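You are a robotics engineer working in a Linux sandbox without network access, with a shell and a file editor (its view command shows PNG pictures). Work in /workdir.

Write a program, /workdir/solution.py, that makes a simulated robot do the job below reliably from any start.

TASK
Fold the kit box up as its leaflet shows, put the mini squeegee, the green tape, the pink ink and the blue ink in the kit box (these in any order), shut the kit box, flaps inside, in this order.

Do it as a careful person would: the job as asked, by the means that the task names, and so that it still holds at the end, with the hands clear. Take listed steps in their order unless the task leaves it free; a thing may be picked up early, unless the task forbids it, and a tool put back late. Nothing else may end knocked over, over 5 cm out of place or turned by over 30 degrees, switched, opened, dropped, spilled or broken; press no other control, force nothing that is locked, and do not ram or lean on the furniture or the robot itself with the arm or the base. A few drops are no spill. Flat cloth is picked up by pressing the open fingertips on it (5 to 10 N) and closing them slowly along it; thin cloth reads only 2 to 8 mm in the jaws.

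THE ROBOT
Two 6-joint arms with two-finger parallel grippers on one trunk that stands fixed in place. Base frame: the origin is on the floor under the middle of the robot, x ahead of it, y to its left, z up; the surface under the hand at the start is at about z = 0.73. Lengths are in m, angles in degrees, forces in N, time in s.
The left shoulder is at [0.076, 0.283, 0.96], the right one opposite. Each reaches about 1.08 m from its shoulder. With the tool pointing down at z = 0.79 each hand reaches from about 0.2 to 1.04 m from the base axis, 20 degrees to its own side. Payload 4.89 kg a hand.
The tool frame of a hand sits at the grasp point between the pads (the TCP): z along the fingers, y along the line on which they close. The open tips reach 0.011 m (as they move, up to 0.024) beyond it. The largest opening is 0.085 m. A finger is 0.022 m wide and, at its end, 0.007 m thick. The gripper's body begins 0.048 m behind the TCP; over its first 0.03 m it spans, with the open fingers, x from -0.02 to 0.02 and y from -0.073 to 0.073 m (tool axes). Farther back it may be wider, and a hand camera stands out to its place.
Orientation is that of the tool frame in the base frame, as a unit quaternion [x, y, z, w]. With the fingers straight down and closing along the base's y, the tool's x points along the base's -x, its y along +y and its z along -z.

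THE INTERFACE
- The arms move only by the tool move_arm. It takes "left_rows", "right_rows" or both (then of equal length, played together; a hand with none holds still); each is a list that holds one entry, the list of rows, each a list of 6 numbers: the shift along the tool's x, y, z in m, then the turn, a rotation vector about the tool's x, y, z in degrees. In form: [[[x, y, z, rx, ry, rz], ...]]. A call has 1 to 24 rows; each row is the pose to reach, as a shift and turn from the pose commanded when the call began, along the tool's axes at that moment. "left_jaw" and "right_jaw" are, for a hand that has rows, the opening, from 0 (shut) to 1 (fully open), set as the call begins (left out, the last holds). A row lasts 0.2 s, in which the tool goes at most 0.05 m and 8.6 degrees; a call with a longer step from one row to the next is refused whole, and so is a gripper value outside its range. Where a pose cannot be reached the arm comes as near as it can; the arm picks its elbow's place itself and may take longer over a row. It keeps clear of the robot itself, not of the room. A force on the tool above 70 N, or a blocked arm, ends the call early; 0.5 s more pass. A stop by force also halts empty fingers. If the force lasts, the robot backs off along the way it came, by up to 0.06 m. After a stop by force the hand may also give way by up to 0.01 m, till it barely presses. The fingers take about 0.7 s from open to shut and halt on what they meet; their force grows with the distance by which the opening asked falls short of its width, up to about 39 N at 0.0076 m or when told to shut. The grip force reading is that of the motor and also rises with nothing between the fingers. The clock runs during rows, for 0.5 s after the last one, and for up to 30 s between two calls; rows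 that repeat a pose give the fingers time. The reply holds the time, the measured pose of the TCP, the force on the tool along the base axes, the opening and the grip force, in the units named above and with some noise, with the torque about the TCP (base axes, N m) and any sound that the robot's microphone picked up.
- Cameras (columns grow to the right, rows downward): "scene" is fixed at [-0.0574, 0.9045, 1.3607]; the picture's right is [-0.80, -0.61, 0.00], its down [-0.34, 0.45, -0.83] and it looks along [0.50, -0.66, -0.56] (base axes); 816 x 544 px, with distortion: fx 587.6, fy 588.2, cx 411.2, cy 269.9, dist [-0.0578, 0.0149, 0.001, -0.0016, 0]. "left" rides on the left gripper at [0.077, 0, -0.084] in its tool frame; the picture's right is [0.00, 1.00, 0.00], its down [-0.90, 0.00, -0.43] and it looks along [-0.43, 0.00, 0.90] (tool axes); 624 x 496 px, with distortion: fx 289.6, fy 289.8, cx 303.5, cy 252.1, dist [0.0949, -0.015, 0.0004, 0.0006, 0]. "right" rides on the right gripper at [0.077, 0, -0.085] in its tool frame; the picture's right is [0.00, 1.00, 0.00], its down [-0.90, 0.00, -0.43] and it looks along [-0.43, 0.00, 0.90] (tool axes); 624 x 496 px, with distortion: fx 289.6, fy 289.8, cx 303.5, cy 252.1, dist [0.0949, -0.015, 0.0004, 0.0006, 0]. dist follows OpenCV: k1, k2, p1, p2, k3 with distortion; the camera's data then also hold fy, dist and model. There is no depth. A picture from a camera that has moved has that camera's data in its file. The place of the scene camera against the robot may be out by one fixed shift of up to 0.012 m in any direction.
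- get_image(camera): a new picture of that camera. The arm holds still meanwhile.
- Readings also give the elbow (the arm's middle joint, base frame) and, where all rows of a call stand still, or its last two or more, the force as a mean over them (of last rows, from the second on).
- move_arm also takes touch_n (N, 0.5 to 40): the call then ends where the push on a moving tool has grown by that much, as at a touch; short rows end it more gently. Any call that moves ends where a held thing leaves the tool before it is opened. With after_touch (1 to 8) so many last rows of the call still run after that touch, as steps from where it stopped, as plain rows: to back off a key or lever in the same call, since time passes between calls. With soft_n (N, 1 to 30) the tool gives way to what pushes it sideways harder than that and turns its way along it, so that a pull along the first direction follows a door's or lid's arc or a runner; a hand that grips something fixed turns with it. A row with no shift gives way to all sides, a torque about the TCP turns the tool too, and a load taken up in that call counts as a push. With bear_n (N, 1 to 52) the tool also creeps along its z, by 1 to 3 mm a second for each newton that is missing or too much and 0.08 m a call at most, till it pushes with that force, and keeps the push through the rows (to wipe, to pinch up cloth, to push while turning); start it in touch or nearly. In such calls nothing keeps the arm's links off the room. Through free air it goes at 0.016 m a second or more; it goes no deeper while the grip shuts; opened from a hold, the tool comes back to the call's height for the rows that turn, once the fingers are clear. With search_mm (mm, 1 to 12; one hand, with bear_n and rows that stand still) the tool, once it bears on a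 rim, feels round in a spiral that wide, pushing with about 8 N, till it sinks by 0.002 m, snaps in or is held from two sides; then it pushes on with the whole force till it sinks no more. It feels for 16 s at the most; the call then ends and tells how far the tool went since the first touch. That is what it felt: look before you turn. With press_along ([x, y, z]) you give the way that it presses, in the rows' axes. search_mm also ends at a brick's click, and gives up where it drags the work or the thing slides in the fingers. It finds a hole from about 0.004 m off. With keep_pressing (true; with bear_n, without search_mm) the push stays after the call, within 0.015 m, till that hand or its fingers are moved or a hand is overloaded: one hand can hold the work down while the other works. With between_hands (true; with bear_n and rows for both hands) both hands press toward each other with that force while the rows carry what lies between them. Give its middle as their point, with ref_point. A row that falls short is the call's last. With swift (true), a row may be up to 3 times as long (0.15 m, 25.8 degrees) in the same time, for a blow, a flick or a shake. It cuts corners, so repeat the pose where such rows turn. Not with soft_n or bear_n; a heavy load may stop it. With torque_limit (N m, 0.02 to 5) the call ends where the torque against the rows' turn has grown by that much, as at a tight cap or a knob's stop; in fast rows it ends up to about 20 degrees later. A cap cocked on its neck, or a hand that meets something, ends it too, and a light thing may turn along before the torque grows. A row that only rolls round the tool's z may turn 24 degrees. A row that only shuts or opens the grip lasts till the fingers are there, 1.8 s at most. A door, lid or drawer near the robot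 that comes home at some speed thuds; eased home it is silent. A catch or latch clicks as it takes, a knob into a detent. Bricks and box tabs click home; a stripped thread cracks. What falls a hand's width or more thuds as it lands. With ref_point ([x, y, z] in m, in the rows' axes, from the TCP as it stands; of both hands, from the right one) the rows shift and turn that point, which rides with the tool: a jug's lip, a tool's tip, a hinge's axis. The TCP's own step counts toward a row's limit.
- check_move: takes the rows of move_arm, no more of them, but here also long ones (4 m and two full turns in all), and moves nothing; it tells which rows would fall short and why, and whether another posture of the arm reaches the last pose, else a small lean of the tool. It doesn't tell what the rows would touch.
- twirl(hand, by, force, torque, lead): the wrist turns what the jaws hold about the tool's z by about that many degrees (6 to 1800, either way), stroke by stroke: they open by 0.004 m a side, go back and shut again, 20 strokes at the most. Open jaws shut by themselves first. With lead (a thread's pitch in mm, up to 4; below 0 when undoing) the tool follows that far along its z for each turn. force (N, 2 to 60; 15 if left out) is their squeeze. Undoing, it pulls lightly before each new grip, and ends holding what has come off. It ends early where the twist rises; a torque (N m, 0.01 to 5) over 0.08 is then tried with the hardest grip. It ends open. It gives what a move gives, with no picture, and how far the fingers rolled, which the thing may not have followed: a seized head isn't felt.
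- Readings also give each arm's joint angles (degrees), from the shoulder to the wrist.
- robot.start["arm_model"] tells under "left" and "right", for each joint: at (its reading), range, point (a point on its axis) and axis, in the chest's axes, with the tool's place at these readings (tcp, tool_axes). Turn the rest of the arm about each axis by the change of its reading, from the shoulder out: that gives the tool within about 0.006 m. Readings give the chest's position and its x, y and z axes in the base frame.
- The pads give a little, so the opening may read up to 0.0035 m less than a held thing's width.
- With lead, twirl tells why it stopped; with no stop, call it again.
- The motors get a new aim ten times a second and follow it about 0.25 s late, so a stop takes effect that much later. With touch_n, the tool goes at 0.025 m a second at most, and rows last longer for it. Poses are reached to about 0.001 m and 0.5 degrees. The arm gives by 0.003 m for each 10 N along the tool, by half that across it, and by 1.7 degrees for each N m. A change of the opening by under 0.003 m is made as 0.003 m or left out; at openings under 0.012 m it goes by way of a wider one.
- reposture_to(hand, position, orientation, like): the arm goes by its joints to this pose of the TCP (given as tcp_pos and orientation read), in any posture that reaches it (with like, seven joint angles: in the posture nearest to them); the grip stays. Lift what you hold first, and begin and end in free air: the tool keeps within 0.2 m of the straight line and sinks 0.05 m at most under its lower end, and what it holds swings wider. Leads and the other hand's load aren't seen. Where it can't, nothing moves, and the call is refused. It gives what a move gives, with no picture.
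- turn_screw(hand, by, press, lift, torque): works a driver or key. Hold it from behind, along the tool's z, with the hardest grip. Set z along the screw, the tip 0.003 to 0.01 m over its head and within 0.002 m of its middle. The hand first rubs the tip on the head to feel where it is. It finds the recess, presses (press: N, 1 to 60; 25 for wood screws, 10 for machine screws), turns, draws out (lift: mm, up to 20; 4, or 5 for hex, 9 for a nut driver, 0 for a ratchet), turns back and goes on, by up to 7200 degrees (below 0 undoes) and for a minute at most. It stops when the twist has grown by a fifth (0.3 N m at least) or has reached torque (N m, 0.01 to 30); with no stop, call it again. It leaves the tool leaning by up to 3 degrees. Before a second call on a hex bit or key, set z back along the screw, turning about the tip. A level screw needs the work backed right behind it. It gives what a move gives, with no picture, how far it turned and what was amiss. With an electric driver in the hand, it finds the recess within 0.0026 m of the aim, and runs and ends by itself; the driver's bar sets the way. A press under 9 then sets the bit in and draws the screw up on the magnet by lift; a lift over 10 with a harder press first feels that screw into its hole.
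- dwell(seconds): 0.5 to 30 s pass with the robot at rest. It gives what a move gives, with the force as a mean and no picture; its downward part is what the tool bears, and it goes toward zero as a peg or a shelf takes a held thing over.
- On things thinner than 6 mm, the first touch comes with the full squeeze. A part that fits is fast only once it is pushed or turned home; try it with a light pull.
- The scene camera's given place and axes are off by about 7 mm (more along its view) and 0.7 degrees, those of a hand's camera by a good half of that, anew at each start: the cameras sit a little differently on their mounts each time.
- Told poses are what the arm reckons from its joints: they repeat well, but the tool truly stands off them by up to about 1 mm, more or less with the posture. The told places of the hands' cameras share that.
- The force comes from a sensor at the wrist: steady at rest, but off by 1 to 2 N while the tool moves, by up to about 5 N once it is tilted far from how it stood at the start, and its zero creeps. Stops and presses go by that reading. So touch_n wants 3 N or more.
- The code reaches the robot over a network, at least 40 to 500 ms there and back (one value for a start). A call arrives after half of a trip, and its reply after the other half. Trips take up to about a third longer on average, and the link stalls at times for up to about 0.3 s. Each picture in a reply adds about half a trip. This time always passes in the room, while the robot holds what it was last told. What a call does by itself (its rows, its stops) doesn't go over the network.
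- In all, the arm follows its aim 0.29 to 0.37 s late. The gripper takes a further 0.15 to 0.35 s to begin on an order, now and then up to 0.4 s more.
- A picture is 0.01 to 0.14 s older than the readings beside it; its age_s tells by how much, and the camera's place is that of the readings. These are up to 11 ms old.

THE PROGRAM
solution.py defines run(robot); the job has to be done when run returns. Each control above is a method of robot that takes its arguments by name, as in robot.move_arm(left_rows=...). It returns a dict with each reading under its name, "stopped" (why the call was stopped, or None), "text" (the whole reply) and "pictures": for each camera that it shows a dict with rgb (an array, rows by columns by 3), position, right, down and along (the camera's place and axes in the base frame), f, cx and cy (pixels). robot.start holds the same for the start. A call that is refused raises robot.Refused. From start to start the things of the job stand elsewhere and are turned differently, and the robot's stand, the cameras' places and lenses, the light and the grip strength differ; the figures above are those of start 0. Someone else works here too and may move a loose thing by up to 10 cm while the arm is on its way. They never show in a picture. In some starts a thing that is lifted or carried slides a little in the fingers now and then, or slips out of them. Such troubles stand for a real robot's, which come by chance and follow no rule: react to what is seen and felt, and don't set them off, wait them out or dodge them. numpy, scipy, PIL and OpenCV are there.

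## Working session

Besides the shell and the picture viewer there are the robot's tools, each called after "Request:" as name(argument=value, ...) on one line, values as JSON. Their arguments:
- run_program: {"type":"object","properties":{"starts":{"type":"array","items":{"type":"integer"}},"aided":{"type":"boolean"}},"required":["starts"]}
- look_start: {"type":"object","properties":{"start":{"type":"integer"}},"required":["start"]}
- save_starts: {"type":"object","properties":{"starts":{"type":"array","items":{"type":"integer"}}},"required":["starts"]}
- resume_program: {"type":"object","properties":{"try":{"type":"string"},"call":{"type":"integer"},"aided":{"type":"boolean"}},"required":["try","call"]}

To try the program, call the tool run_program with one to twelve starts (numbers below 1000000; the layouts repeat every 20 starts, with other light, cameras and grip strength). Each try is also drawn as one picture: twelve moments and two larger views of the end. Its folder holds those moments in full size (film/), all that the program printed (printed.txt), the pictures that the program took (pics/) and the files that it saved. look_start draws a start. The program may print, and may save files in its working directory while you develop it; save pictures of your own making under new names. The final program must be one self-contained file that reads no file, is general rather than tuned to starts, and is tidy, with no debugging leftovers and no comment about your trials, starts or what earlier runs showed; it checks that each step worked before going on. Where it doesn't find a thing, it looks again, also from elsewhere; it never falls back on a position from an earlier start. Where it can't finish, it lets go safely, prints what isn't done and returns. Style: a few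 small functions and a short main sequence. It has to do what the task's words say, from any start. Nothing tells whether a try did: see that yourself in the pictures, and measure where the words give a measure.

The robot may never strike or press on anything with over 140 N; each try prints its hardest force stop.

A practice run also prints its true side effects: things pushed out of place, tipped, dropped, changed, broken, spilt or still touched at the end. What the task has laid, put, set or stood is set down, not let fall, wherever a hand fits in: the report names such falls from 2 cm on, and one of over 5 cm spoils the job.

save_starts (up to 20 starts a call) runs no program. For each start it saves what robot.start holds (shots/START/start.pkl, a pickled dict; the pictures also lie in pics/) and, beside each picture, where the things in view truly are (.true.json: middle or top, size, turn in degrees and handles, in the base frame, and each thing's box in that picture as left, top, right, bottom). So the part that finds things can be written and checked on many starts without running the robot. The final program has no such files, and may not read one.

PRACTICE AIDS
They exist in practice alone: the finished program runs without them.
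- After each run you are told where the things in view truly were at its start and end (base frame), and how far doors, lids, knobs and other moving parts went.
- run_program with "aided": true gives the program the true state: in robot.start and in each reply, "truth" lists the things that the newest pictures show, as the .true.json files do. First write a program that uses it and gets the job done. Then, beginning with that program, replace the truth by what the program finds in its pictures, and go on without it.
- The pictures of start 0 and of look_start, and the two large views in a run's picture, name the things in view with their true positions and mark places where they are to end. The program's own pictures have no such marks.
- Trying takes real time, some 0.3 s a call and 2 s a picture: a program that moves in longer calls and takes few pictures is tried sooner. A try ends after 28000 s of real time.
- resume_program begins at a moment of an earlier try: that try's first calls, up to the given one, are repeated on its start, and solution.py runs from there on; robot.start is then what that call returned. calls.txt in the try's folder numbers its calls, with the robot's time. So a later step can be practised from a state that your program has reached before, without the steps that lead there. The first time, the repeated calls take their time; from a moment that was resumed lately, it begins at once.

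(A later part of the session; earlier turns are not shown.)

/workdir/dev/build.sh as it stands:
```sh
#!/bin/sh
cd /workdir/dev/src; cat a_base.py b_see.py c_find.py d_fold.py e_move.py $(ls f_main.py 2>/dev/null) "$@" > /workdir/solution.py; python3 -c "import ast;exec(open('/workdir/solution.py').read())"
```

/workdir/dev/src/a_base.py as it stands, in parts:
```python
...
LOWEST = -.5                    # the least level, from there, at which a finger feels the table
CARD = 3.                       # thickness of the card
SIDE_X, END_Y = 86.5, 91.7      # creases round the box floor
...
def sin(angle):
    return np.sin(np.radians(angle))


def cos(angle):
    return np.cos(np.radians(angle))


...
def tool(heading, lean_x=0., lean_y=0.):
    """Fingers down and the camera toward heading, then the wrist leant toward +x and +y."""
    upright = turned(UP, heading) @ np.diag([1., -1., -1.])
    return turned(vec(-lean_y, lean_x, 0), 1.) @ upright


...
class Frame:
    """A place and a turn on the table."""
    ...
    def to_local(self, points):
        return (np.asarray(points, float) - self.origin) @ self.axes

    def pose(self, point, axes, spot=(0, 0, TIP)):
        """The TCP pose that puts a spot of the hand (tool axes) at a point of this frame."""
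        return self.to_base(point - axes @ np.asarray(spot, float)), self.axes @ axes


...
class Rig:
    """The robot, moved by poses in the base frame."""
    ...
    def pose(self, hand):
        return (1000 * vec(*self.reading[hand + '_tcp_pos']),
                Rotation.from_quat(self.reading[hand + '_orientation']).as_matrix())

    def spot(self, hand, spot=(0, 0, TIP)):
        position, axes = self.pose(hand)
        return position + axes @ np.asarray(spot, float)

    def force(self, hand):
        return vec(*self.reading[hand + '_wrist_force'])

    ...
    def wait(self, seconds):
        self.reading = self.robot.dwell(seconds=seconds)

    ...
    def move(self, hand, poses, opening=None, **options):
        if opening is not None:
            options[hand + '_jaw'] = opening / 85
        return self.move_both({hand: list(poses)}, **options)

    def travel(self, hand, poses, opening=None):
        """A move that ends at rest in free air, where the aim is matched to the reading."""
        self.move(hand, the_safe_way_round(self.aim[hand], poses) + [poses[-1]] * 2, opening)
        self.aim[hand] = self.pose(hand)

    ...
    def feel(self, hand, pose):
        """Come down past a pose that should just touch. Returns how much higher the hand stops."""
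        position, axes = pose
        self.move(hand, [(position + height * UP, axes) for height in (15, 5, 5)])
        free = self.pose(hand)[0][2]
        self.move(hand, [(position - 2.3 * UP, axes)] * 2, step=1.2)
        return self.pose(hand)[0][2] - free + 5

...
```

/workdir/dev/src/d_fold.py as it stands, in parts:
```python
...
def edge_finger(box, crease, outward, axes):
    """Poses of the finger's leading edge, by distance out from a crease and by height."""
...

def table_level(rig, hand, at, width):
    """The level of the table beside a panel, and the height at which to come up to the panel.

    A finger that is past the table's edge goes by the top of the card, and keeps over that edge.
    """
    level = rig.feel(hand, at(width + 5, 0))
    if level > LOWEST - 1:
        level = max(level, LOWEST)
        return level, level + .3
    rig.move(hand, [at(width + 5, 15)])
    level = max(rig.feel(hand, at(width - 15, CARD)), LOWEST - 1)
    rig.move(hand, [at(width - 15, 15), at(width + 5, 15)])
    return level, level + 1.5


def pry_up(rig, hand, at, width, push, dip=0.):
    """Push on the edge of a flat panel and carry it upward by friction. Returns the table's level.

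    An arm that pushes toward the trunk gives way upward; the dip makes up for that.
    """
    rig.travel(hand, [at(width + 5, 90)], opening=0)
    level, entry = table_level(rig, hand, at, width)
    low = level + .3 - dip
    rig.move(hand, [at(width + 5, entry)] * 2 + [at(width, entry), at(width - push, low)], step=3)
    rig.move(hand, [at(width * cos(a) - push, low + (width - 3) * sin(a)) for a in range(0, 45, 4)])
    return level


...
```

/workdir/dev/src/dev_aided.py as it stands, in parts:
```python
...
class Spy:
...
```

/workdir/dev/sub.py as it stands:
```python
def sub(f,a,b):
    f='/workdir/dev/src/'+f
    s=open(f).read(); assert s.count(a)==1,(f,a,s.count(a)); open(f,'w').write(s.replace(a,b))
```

View /tmp/rep.png

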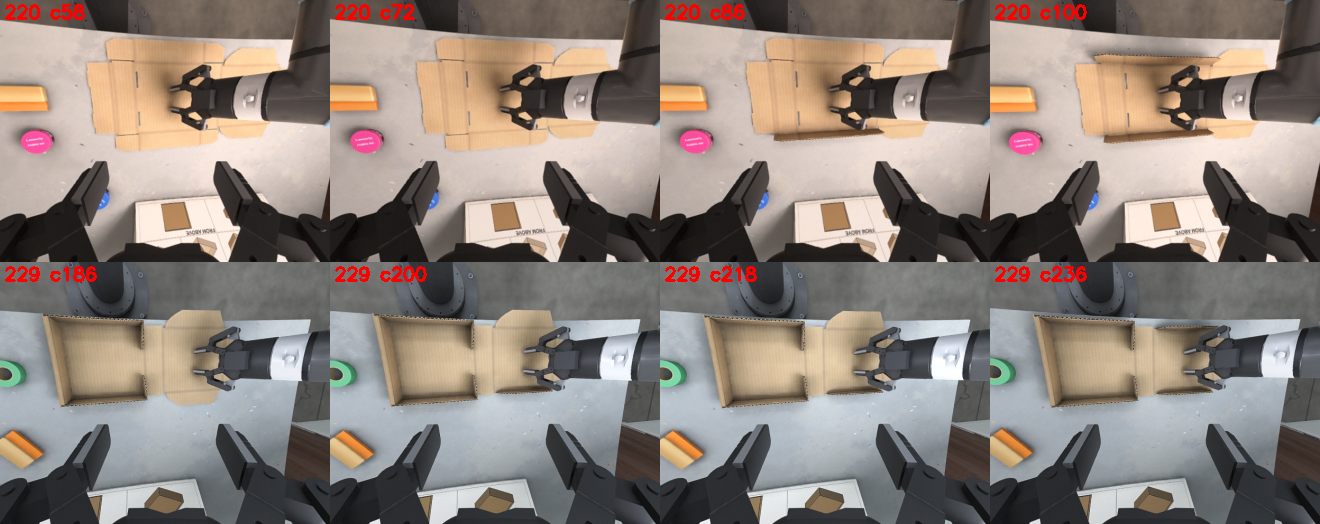

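```bash
cd /workdir/dev && cat > /tmp/run.py <<'EOF'
def run(robot):
    rig=Rig(Spy(robot)); RIG.append(rig); rig.robot.get_image(camera='right')
    hand='right'; push=9; k=rig.robot.T['kit box']
    wing=k['centre'][1]<.1
    axes = tool(180, 0, -22 if wing else -20); width=40 if wing else 48.5; side=-1 if wing else 1
    name='kit box left lid wing' if wing else 'kit box right side'; dip=0 if wing else 2.5
    for n in range(10):
        k=rig.robot.T['kit box']; box=rig.box=Frame(1000*k['centre'][0],1000*k['centre'][1],k['yaw'])
        if n==0: rig.travel('right', [box.pose((100*side, 80 if wing else -130, 105), axes)])
        at = edge_finger(box, (82*side,215) if wing else (SIDE_X*side, -5), (side, 0), axes)
        rig.travel(hand, [at(width + 5, 90)], opening=0)
        a0=rig.robot.T[name]['now']
        level, entry = table_level(rig, hand, at, width)
        low = level + .3 - dip
        rig.move(hand, [at(width + 5, entry)] * 2 + [at(width, entry), at(width - push, low)], step=3)
        p=box.to_local(rig.spot(hand)); f=rig.force(hand).round()
        rig.move(hand, [at(width * cos(a) - 9, low + (width - 3) * sin(a)) for a in range(0, 17, 4)])
        rig.robot.get_image(camera='right')
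        print('x %.0f a0 %.1f level %.1f entry %.1f'%(box.origin[0],a0,level,entry),p,f,'angle',rig.robot.T[name]['now'])
        rig.move(hand,[at(width+12,14),at(width+12,40),at(width-10,40)]); rig.move(hand,[at(width-10,1)],step=10); rig.wait(2); rig.move(hand,[at(width-10,40)])
        rig.robot.get_image(camera='right')
EOF
./build.sh dev_aided.py /tmp/run.py
```

```text
(no output)
```

Request:
resume_program(try="099_start229", call=200, aided=true)

```text
start 229: the program ran to its end; ended at 742 s after 152 calls; force stops 0; side effects: kit lid is still touched; picture: runs/100_start229/film.png
truly, at the start (base frame, m): kit box middle [0.474, 0.107, 0.731], turned -29.0 degrees; mini squeegee middle [0.585, -0.179, 0.739], turned -146.0 degrees; kit box inside top [0.474, 0.109, 0.733], turned -29.0 degrees; green tape middle [0.414, -0.168, 0.739], turned 115.0 degrees; pink ink middle [0.607, -0.353, 0.744], turned -147.0 degrees; blue ink middle [0.435, -0.333, 0.744], turned 115.0 degrees; letter i block middle [0.605, -0.45, 0.742], turned -110.0 degrees; letter p block middle [0.495, -0.455, 0.742], turned -78.0 degrees; leaf block middle [0.395, -0.56, 0.742], turned -10.0 degrees; kit box right side middle [0.571, 0.055, 0.731], turned to 0.0 degrees (shut 90.0, open 0.0); kit box right back ear middle [0.626, 0.156, 0.731], turned to 0.0 degrees (shut 90.0, open 0.0); kit box back wall middle [0.529, 0.209, 0.731], turned to -0.0 degrees (shut 90.0, open 0.0); kit box right front ear middle [0.515, -0.049, 0.731], turned to -0.0 degrees (shut 90.0, open 0.0); kit box front wall middle [0.418, 0.006, 0.731], turned to -0.0 degrees (shut 90.0, open 0.0); letter n block middle [0.39, -0.68, 0.742], turned -82.0 degrees; type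 leaflet middle [0.814, -0.71, 0.863], turned -90.0 degrees
truly, at the end (base frame, m): kit box middle [0.404, 0.022, 0.732], turned 0.0 degrees; mini squeegee middle [0.585, -0.179, 0.739], turned -146.0 degrees; kit box inside top [0.404, 0.024, 0.733], turned 0.0 degrees; green tape middle [0.414, -0.168, 0.739], turned 115.0 degrees; pink ink middle [0.607, -0.353, 0.744], turned -147.0 degrees; kit box lid middle [0.403, 0.248, 0.731], turned to 0.1 degrees (shut 90.0, open 0.0); kit box left lid wing middle [0.302, 0.251, 0.731], turned to 0.2 degrees (shut 90.0, open 0.0); kit box right lid wing middle [0.484, 0.252, 0.75], turned to 92.5 degrees (shut 90.0, open 0.0); kit box lid flap middle [0.402, 0.354, 0.731], turned to 0.4 degrees (shut 90.0, open 0.0); kit box back wall middle [0.403, 0.138, 0.731], turned to -0.1 degrees (shut 90.0, open 0.0); kit box left back ear middle [0.344, 0.108, 0.755], turned to 94.2 degrees (shut 90.0, open 0.0); kit box right back ear middle [0.463, 0.109, 0.756], turned to 94.0 degrees (shut 90.0, open 0.0); kit box left side middle [0.318, 0.021, 0.756], turned to 91.0 degrees (shut 90.0, open 0.0); kit box right side middle [0.491, 0.023, 0.756], turned to 89.9 degrees (shut 90.0, open 0.0); kit box inner wall middle [0.405, -0.063, 0.756], turned to 92.0 degrees (shut 90.0, open 0.0); kit box wall top middle [0.405, -0.067, 0.78], turned to 87.1 degrees (shut 90.0, open 0.0)
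truly, parts that move: kit box right side turns from 90 (shut) to 0 (open) degrees: 0 at the start, 0 to 140.9 on the way, 89.9 at the end; kit box right back ear turns from 90 (shut) to 0 (open) degrees: 0 at the start, -13.2 to 161.8 on the way, 94 at the end; kit box back wall turns from 90 (shut) to 0 (open) degrees: -0 at the start, -2.1 to 0.3 on the way, -0.1 at the end; kit box right front ear turns from 90 (shut) to 0 (open) degrees: -0 at the start, -13.2 to 158.3 on the way, 89.6 at the end; kit box front wall turns from 90 (shut) to 0 (open) degrees: -0 at the start, -0.1 to 91.1 on the way, 89.4 at the end; kit box wall top turns from 90 (shut) to 0 (open) degrees: -0 at the start, -0.1 to 92.3 on the way, 87.1 at the end; kit box left lid wing turns from 90 (shut) to 0 (open) degrees: 0 at the start, 0 to 11.7 on the way, 0.2 at the end; kit box lid flap turns from 90 (shut) to 0 (open) degrees: 0 at the start, 0 to 0.4 on the way, 0.4 at the end
x 395 a0 0.4 level -0.8 entry 0.7 [-131.1  215.1    2.3] [-18.  -2.   4.] angle 0.9
x 398 a0 0.3 level -0.1 entry 1.4 [-132.   215.5    2.1] [-19.  -2.   4.] angle 11.3
x 399 a0 0.2 level -0.7 entry 0.8 [-132.5  215.2    2. ] [-19.  -2.   4.] angle 11.7
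x 400 a0 0.2 level -1.0 entry 0.5 [-132.6  215.5    2.1] [-20.  -0.   5.] angle 11.1
x 401 a0 0.2 level -1.0 entry 0.5 [-133.   214.4    1.9] [-19.  -2.   4.] angle 11.6
x 401 a0 0.2 level -0.5 entry 1.0 [-132.6  215.4    2.3] [-19.  -2.   4.] angle 0.7
x 401 a0 0.2 level -0.5 entry 1.0 [-132.7  215.2    1.6] [-19.  -3.   5.] angle 11.7
x 402 a0 0.2 level -0.6 entry 0.9 [-133.   215.3    2.2] [-21.  -0.   4.] angle 0.6
x 403 a0 0.2 level -0.9 entry 0.6 [-133.7  215.3    1.9] [-23.  -3.   5.] angle 10.8
x 403 a0 0.2 level -0.9 entry 0.6 [-133.5  214.9    2. ] [-23.  -2.   6.] angle 11.3
```

Request:
resume_program(try="099_start220", call=58, aided=true)

```text
start 220: the program ran to its end; ended at 285 s after 112 calls; force stops 0; side effects: kit is still touched; picture: runs/101_start220/film.png
truly, at the start (base frame, m): kit box middle [0.509, 0.303, 0.731], turned 7.0 degrees; mini squeegee middle [0.4, 0.052, 0.739], turned 3.0 degrees; kit box inside top [0.509, 0.305, 0.733], turned 7.0 degrees; green tape middle [0.333, -0.276, 0.739], turned -151.0 degrees; pink ink middle [0.477, -0.145, 0.744], turned 95.0 degrees; blue ink middle [0.64, -0.037, 0.744], turned 37.0 degrees; kit box right side middle [0.619, 0.317, 0.731], turned to 0.0 degrees (shut 90.0, open 0.0); kit box front wall middle [0.524, 0.188, 0.731], turned to -0.0 degrees (shut 90.0, open 0.0); kit box right front ear middle [0.634, 0.2, 0.731], turned to -0.0 degrees (shut 90.0, open 0.0); box leaflet middle [0.789, 0.256, 0.863], turned -94.0 degrees; kit box wall top middle [0.528, 0.161, 0.731], turned to -0.0 degrees (shut 90.0, open 0.0); kit box back wall middle [0.495, 0.418, 0.731], turned to -0.0 degrees (shut 90.0, open 0.0); kit box right back ear middle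 [0.604, 0.431, 0.731], turned to 0.0 degrees (shut 90.0, open 0.0); kit box left side middle [0.4, 0.289, 0.731], turned to 0.0 degrees (shut 90.0, open 0.0); kit box inner wall middle [0.531, 0.134, 0.731], turned to 0.0 degrees (shut 90.0, open 0.0); kit box left front ear middle [0.415, 0.172, 0.731], turned to -0.0 degrees (shut 90.0, open 0.0)
truly, at the end (base frame, m): kit box middle [0.389, 0.16, 0.731], turned 0.0 degrees; mini squeegee middle [0.387, -0.16, 0.739], turned 90.0 degrees; pink ink middle [0.477, -0.145, 0.744], turned 95.0 degrees; blue ink middle [0.64, -0.037, 0.744], turned 37.0 degrees; kit box right side middle [0.5, 0.16, 0.731], turned to 0.1 degrees (shut 90.0, open 0.0); kit box back wall middle [0.39, 0.276, 0.731], turned to 0.2 degrees (shut 90.0, open 0.0); kit box left side middle [0.278, 0.161, 0.732], turned to 0.2 degrees (shut 90.0, open 0.0); kit box right front ear middle [0.499, 0.042, 0.732], turned to 0.0 degrees (shut 90.0, open 0.0); kit box front wall middle [0.388, 0.045, 0.732], turned to 0.0 degrees (shut 90.0, open 0.0); kit box right back ear middle [0.5, 0.275, 0.732], turned to 0.3 degrees (shut 90.0, open 0.0); kit box left back ear middle [0.279, 0.276, 0.732], turned to 0.2 degrees (shut 90.0, open 0.0); kit box wall top middle [0.388, 0.017, 0.732], turned to -0.1 degrees (shut 90.0, open 0.0); kit box left front ear middle [0.278, 0.044, 0.732], turned to 0.2 degrees (shut 90.0, open 0.0); kit box inner wall middle [0.388, -0.01, 0.732], turned to 0.1 degrees (shut 90.0, open 0.0); kit box lid middle [0.39, 0.387, 0.732], turned to -0.2 degrees (shut 90.0, open 0.0); kit box right lid wing middle [0.491, 0.389, 0.732], turned to 0.0 degrees (shut 90.0, open 0.0)
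truly, parts that move: kit box right side turns from 90 (shut) to 0 (open) degrees: 0 at the start, 0 to 14.9 on the way, 0.1 at the end; kit box front wall turns from 90 (shut) to 0 (open) degrees: -0 at the start, -0 to -0 on the way, 0 at the end; kit box right front ear turns from 90 (shut) to 0 (open) degrees: -0 at the start, -0 to -0 on the way, 0 at the end; kit box wall top turns from 90 (shut) to 0 (open) degrees: -0 at the start, -0.1 to -0 on the way, -0.1 at the end; kit box back wall turns from 90 (shut) to 0 (open) degrees: -0 at the start, -0 to 0.2 on the way, 0.2 at the end; kit box right back ear turns from 90 (shut) to 0 (open) degrees: 0 at the start, 0 to 0.3 on the way, 0.3 at the end; kit box left side turns from 90 (shut) to 0 (open) degrees: 0 at the start, 0 to 0.2 on the way, 0.2 at the end; kit box inner wall turns from 90 (shut) to 0 (open) degrees: 0 at the start, 0 to 0.1 on the way, 0.1 at the end
x 390 a0 0.1 level -0.1 entry 0.2 [144.6  -4.3   2.1] [20.  4.  1.] angle 13.9
x 390 a0 0.1 level 0.2 entry 0.5 [144.5  -4.4   1.9] [19.  4.  1.] angle 14.3
x 390 a0 0.1 level 0.1 entry 0.4 [144.3  -5.2   1.7] [18.  2.  2.] angle 14.1
x 390 a0 0.1 level 1.0 entry 1.3 [143.8  -5.    2.2] [17.  2.  1.] angle 14.1
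x 389 a0 0.1 level -0.2 entry 0.1 [144.6  -5.    1.5] [21.  2.  1.] angle 14.2
x 389 a0 0.1 level 0.1 entry 0.4 [144.7  -4.6   1.4] [18.  2.  2.] angle 13.8
x 389 a0 0.1 level -0.3 entry 0.0 [144.6  -4.7   1.8] [20.  3.  1.] angle 14.3
x 389 a0 0.1 level -0.3 entry 0.0 [144.6  -5.1   1.5] [17.  1.  3.] angle 13.3
x 389 a0 0.1 level 0.4 entry 0.7 [144.2  -5.    1.7] [18.  2.  2.] angle 14.9
x 389 a0 0.1 level 0.1 entry 0.4 [144.2  -4.6   1.6] [18.  2.  2.] angle 13.5
```

```bash
cd /workdir/dev && cat > /tmp/ed.py <<'EOF'
import sys; sys.path.insert(0,'/workdir/dev')
from sub import sub
s=open('/workdir/dev/src/d_fold.py').read()
a=s.index('def table_level'); b=s.index('def pry_up')
sub('d_fold.py',s[a:b],'''def way_to_edge(rig, hand, at, width):
    """Feel the level of the table beside a panel. Returns it, and a path to the panel's edge.

    A finger that is past the table goes by the top of the card, and sinks only at the card's edge.
    """
    level = rig.feel(hand, at(width + 5, 0))
    if level > LOWEST - 1:
        level = max(level, LOWEST)
        path = ((5, .3), (5, .3), (0, .3))
    else:
        rig.move(hand, [at(width + 5, 15)])
        level = max(rig.feel(hand, at(width - 15, CARD)), LOWEST - 1)
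        rig.move(hand, [at(width - 15, 15), at(width + 5, 15)])
        path = ((5, 1.5), (5, 1.5), (-1, 1.5), (-1, -1.5), (-1, -1.5))
    return level, [at(width + out, level + up) for out, up in path]


''')
sub('d_fold.py','''    level, entry = table_level(rig, hand, at, width)
''','''    level, path = way_to_edge(rig, hand, at, width)
''')
sub('d_fold.py','''[at(width + 5, entry)] * 2 + [at(width, entry), at(width - push, low)], step=3)''','''path + [at(width - push, low)], step=3)''')
EOF
python3 /tmp/ed.py; cat > /tmp/run.py <<'EOF'
def run(robot):
    rig=Rig(Spy(robot)); RIG.append(rig); rig.robot.get_image(camera='right')
    hand='right'; push=9; k=rig.robot.T['kit box']
    wing=k['centre'][1]<.1
    axes = tool(180, 0, -22 if wing else -20); width=40 if wing else 48.5; side=-1
    name='kit box left lid wing' if wing else 'kit box left side'; dip=0
    for n in range(12):
        err=(0,1.5,-1.5)[n%3]
        k=rig.robot.T['kit box']; box=rig.box=Frame(1000*k['centre'][0]+err,1000*k['centre'][1],k['yaw'])
        if n==0: rig.travel('right', [box.pose((100*side, 80 if wing else -130, 105), axes)])
        at0 = edge_finger(box, (82*side,215) if wing else (SIDE_X*side, -5), (side, 0), axes)
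        sh=0 if wing else max(0,box.origin[0]-383)
        at=lambda o,u: at0(o+sh*(o>=width+5),u)
        rig.travel(hand, [at(width + 5, 60)], opening=0)
        level, path = way_to_edge(rig, hand, at, width)
        low = level + .3 - dip
        rig.move(hand, path + [at(width - push, low)], step=3)
        p=box.to_local(rig.spot(hand)); f=rig.force(hand).round()
        rig.move(hand, [at(width * cos(a) - 9, low + (width - 3) * sin(a)) for a in range(0, 17, 4)])
        rig.robot.get_image(camera='right')
        print('x %.0f err %.1f level %.1f n%d z %.1f'%(box.origin[0]-err,err,level,len(path),p[2]),f,'angle',rig.robot.T[name]['now'])
        rig.move(hand,[at0(width+12,14),at0(width+12,40),at0(width-10,40)]); rig.move(hand,[at0(width-10,1)],step=10); rig.wait(2); rig.move(hand,[at0(width-10,40)])
        rig.robot.get_image(camera='right')
EOF
./build.sh dev_aided.py /tmp/run.py; awk 'length>100' src/[a-f]_*.py
```

```text
(no output)
```

Request:
resume_program(try="099_start229", call=200, aided=true)

```text
start 229: the program ran to its end; ended at 800 s after 182 calls; force stops 0; side effects: kit lid is still touched; picture: runs/102_start229/film.png
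truly, at the start (base frame, m): kit box middle [0.474, 0.107, 0.731], turned -29.0 degrees; mini squeegee middle [0.585, -0.179, 0.739], turned -146.0 degrees; kit box inside top [0.474, 0.109, 0.733], turned -29.0 degrees; green tape middle [0.414, -0.168, 0.739], turned 115.0 degrees; pink ink middle [0.607, -0.353, 0.744], turned -147.0 degrees; blue ink middle [0.435, -0.333, 0.744], turned 115.0 degrees; letter i block middle [0.605, -0.45, 0.742], turned -110.0 degrees; letter p block middle [0.495, -0.455, 0.742], turned -78.0 degrees; leaf block middle [0.395, -0.56, 0.742], turned -10.0 degrees; kit box right side middle [0.571, 0.055, 0.731], turned to 0.0 degrees (shut 90.0, open 0.0); kit box right back ear middle [0.626, 0.156, 0.731], turned to 0.0 degrees (shut 90.0, open 0.0); kit box back wall middle [0.529, 0.209, 0.731], turned to -0.0 degrees (shut 90.0, open 0.0); kit box right front ear middle [0.515, -0.049, 0.731], turned to -0.0 degrees (shut 90.0, open 0.0); kit box front wall middle [0.418, 0.006, 0.731], turned to -0.0 degrees (shut 90.0, open 0.0); letter n block middle [0.39, -0.68, 0.742], turned -82.0 degrees; type leaflet middle [0.814, -0.71, 0.863], turned -90.0 degrees
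truly, at the end (base frame, m): kit box middle [0.406, 0.022, 0.732], turned 1.0 degrees; kit box inside top [0.406, 0.024, 0.733], turned 1.0 degrees; kit box lid middle [0.403, 0.249, 0.731], turned to 0.1 degrees (shut 90.0, open 0.0); kit box left lid wing middle [0.303, 0.251, 0.732], turned to 2.0 degrees (shut 90.0, open 0.0); kit box right lid wing middle [0.485, 0.253, 0.75], turned to 92.5 degrees (shut 90.0, open 0.0); kit box lid flap middle [0.402, 0.355, 0.731], turned to 0.4 degrees (shut 90.0, open 0.0); kit box back wall middle [0.405, 0.138, 0.731], turned to -0.1 degrees (shut 90.0, open 0.0); kit box left back ear middle [0.346, 0.108, 0.755], turned to 94.1 degrees (shut 90.0, open 0.0); kit box right back ear middle [0.464, 0.109, 0.756], turned to 94.0 degrees (shut 90.0, open 0.0); kit box left side middle [0.32, 0.022, 0.756], turned to 90.9 degrees (shut 90.0, open 0.0); kit box right side middle [0.492, 0.023, 0.756], turned to 89.8 degrees (shut 90.0, open 0.0); kit box inner wall middle [0.407, -0.062, 0.756], turned to 92.2 degrees (shut 90.0, open 0.0); kit box wall top middle [0.407, -0.066, 0.78], turned to 86.9 degrees (shut 90.0, open 0.0)
truly, parts that move: kit box right side turns from 90 (shut) to 0 (open) degrees: 0 at the start, 0 to 90.4 on the way, 89.8 at the end; kit box right back ear turns from 90 (shut) to 0 (open) degrees: 0 at the start, 0 to 94.3 on the way, 94 at the end; kit box back wall turns from 90 (shut) to 0 (open) degrees: -0 at the start, -0.1 to -0 on the way, -0.1 at the end; kit box right front ear turns from 90 (shut) to 0 (open) degrees: -0 at the start, -0 to -0 on the way, -0 at the end; kit box front wall turns from 90 (shut) to 0 (open) degrees: -0 at the start, -0 to 89.4 on the way, 89.4 at the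 end; kit box lid turns from 90 (shut) to 0 (open) degrees: 0.1 at the start, 0.1 to 0.1 on the way, 0.1 at the end; kit box right lid wing turns from 90 (shut) to 0 (open) degrees: 92.8 at the start, 92.5 to 92.8 on the way, 92.5 at the end; kit box lid flap turns from 90 (shut) to 0 (open) degrees: 0.3 at the start, 0.3 to 0.4 on the way, 0.4 at the end
x 395 err 0.0 level -1.0 n5 z -0.1 [-16.  -1.   0.] angle 14.0
x 397 err 1.5 level -1.0 n5 z 0.4 [-18.  -2.   2.] angle 13.2
x 400 err -1.5 level -0.8 n5 z -0.5 [-18.  -1.   0.] angle 15.3
x 400 err 0.0 level -0.3 n5 z 0.9 [-20.  -3.   1.] angle 13.8
x 401 err 1.5 level -1.5 n5 z 0.7 [-22.  -3.   4.] angle 13.8
x 403 err -1.5 level -0.3 n5 z 0.2 [-16.   0.   0.] angle 15.1
x 403 err 0.0 level -1.3 n5 z 0.4 [-22.  -1.   2.] angle 15.3
x 403 err 1.5 level -0.5 n5 z 0.0 [-23.  -1.   3.] angle 14.1
x 405 err -1.5 level -0.5 n5 z 0.1 [-21.   0.   1.] angle 14.7
x 405 err 0.0 level -1.3 n5 z 0.1 [-24.  -0.   1.] angle 14.8
x 406 err 1.5 level -0.8 n5 z -0.5 [-22.  -3.   1.] angle 14.9
x 406 err -1.5 level -0.7 n5 z 0.1 [-14.   1.   0.] angle 15.3
```

Request:
resume_program(try="090_start200", call=72, aided=true)

```text
start 200: the program ran to its end; ended at 428 s after 182 calls; force stops 0; side effects: kit is still touched; picture: runs/103_start200/film.png
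truly, at the start (base frame, m): kit box middle [0.509, 0.303, 0.731], turned 7.0 degrees; mini squeegee middle [0.4, 0.052, 0.739], turned 3.0 degrees; kit box inside top [0.509, 0.305, 0.733], turned 7.0 degrees; pink ink middle [0.477, -0.145, 0.744], turned 95.0 degrees; blue ink middle [0.64, -0.037, 0.744], turned 37.0 degrees; kit box right back ear middle [0.604, 0.431, 0.731], turned to 0.0 degrees (shut 90.0, open 0.0); kit box right lid wing middle [0.58, 0.543, 0.731], turned to 0.0 degrees (shut 90.0, open 0.0); kit box back wall middle [0.495, 0.418, 0.731], turned to -0.0 degrees (shut 90.0, open 0.0); kit box right side middle [0.619, 0.317, 0.731], turned to 0.0 degrees (shut 90.0, open 0.0); box leaflet middle [0.789, 0.256, 0.863], turned -94.0 degrees; kit box lid middle [0.481, 0.527, 0.731], turned to 0.0 degrees (shut 90.0, open 0.0); kit box lid flap middle [0.467, 0.632, 0.731], turned to 0.0 degrees (shut 90.0, open 0.0); kit box left back ear middle [0.385, 0.403, 0.731], turned to 0.0 degrees (shut 90.0, open 0.0); letter i block middle [0.555, -0.3, 0.742], turned -110.0 degrees; kit box left lid wing middle [0.38, 0.518, 0.731], turned to 0.0 degrees (shut 90.0, open 0.0); kit box right front ear middle [0.634, 0.2, 0.731], turned to -0.0 degrees (shut 90.0, open 0.0)
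truly, at the end (base frame, m): kit box middle [0.392, 0.161, 0.731], turned 0.0 degrees; mini squeegee middle [0.385, -0.159, 0.739], turned 90.0 degrees; kit box inside top [0.392, 0.163, 0.733], turned 0.0 degrees; green tape middle [0.333, -0.276, 0.739], turned -151.0 degrees; pink ink middle [0.477, -0.145, 0.744], turned 95.0 degrees; blue ink middle [0.64, -0.037, 0.744], turned 37.0 degrees; kit box left side middle [0.282, 0.161, 0.731], turned to 0.1 degrees (shut 90.0, open 0.0); kit box right side middle [0.482, 0.162, 0.755], turned to 82.0 degrees (shut 90.0, open 0.0); kit box back wall middle [0.392, 0.277, 0.732], turned to 0.3 degrees (shut 90.0, open 0.0); kit box left front ear middle [0.283, 0.043, 0.732], turned to 0.4 degrees (shut 90.0, open 0.0); kit box front wall middle [0.393, 0.045, 0.732], turned to 0.0 degrees (shut 90.0, open 0.0); kit box right back ear middle [0.483, 0.277, 0.755], turned to -3.5 degrees (shut 90.0, open 0.0); kit box left back ear middle [0.281, 0.276, 0.732], turned to 0.5 degrees (shut 90.0, open 0.0); kit box wall top middle [0.393, 0.018, 0.732], turned to -0.1 degrees (shut 90.0, open 0.0); kit box right front ear middle [0.485, 0.044, 0.755], turned to -3.5 degrees (shut 90.0, open 0.0); kit box inner wall middle [0.393, -0.009, 0.732], turned to 0.1 degrees (shut 90.0, open 0.0)
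truly, parts that move: kit box right back ear turns from 90 (shut) to 0 (open) degrees: 0 at the start, -3.7 to 0 on the way, -3.5 at the end; kit box right lid wing turns from 90 (shut) to 0 (open) degrees: 0 at the start, 0 to 0 on the way, 0 at the end; kit box back wall turns from 90 (shut) to 0 (open) degrees: -0 at the start, -0 to 0.3 on the way, 0.3 at the end; kit box right side turns from 90 (shut) to 0 (open) degrees: 0 at the start, 0 to 82.3 on the way, 82 at the end; kit box lid turns from 90 (shut) to 0 (open) degrees: 0 at the start, 0 to 0 on the way, 0 at the end; kit box lid flap turns from 90 (shut) to 0 (open) degrees: 0 at the start, 0 to 0 on the way, 0 at the end; kit box left back ear turns from 90 (shut) to 0 (open) degrees: 0 at the start, 0 to 0.5 on the way, 0.5 at the end; kit box left lid wing turns from 90 (shut) to 0 (open) degrees: 0 at the start, 0 to 0 on the way, 0 at the end
x 384 err 0.0 level 0.0 n5 z 2.0 [-20.  -1.   5.] angle 12.5
x 386 err 1.5 level -0.6 n5 z 1.9 [-24.  -2.   6.] angle 12.8
x 388 err -1.5 level 0.6 n5 z 1.7 [-17.  -1.   4.] angle 12.9
x 389 err 0.0 level 0.1 n5 z 1.8 [-22.   1.   5.] angle 12.7
x 390 err 1.5 level -0.3 n5 z 1.8 [-25.  -1.   6.] angle 12.5
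x 391 err -1.5 level -0.4 n5 z 1.9 [-17.  -2.   5.] angle 12.6
x 391 err 0.0 level -0.2 n5 z 1.9 [-22.  -1.   2.] angle 12.8
x 391 err 1.5 level -0.3 n5 z 1.8 [-25.  -1.   5.] angle 12.6
x 392 err -1.5 level -0.1 n5 z 1.8 [-22.  -2.   5.] angle 12.6
x 392 err 0.0 level 0.2 n5 z 1.9 [-23.   2.   3.] angle 13.7
x 392 err 1.5 level -0.2 n5 z 1.8 [-26.  -2.   5.] angle 12.8
x 393 err -1.5 level -0.5 n5 z 1.9 [-21.   1.   5.] angle 12.5
```

```bash
cd /workdir/dev && cat build.sh && ./build.sh && cd /workdir && awk 'length>100' solution.py | wc -l && wc -l solution.py && cp solution.py dev/final_v3.py && diff dev/final_v2.py solution.py; ls runs | tail -5
```

```text
#!/bin/sh
cd /workdir/dev/src; cat a_base.py b_see.py c_find.py d_fold.py e_move.py $(ls f_main.py 2>/dev/null) "$@" > /workdir/solution.py; python3 -c "import ast;exec(open('/workdir/solution.py').read())"
0
1197 solution.py
556,557c556,557
< def table_level(rig, hand, at, width):
<     """The level of the table beside a panel, and the height at which to come up to the panel.
---
> def way_to_edge(rig, hand, at, width):
>     """Feel the level of the table beside a panel. Returns it, and a path to the panel's edge.
559c559
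<     A finger that is past the table's edge goes by the top of the card, and keeps over that edge.
---
>     A finger that is past the table goes by the top of the card, and sinks only at the card's edge.
564,568c564,570
<         return level, level + .3
<     rig.move(hand, [at(width + 5, 15)])
<     level = max(rig.feel(hand, at(width - 15, CARD)), LOWEST - 1)
<     rig.move(hand, [at(width - 15, 15), at(width + 5, 15)])
<     return level, level + 1.5
---
>         path = ((5, .3), (5, .3), (0, .3))
>     else:
>         rig.move(hand, [at(width + 5, 15)])
>         level = max(rig.feel(hand, at(width - 15, CARD)), LOWEST - 1)
>         rig.move(hand, [at(width - 15, 15), at(width + 5, 15)])
>         path = ((5, 1.5), (5, 1.5), (-1, 1.5), (-1, -1.5), (-1, -1.5))
>     return level, [at(width + out, level + up) for out, up in path]
577c579
<     level, entry = table_level(rig, hand, at, width)
---
>     level, path = way_to_edge(rig, hand, at, width)
579c581
<     rig.move(hand, [at(width + 5, entry)] * 2 + [at(width, entry), at(width - push, low)], step=3)
---
>     rig.move(hand, path + [at(width - push, low)], step=3)
099_start236
100_start229
101_start220
102_start229
103_start200
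```

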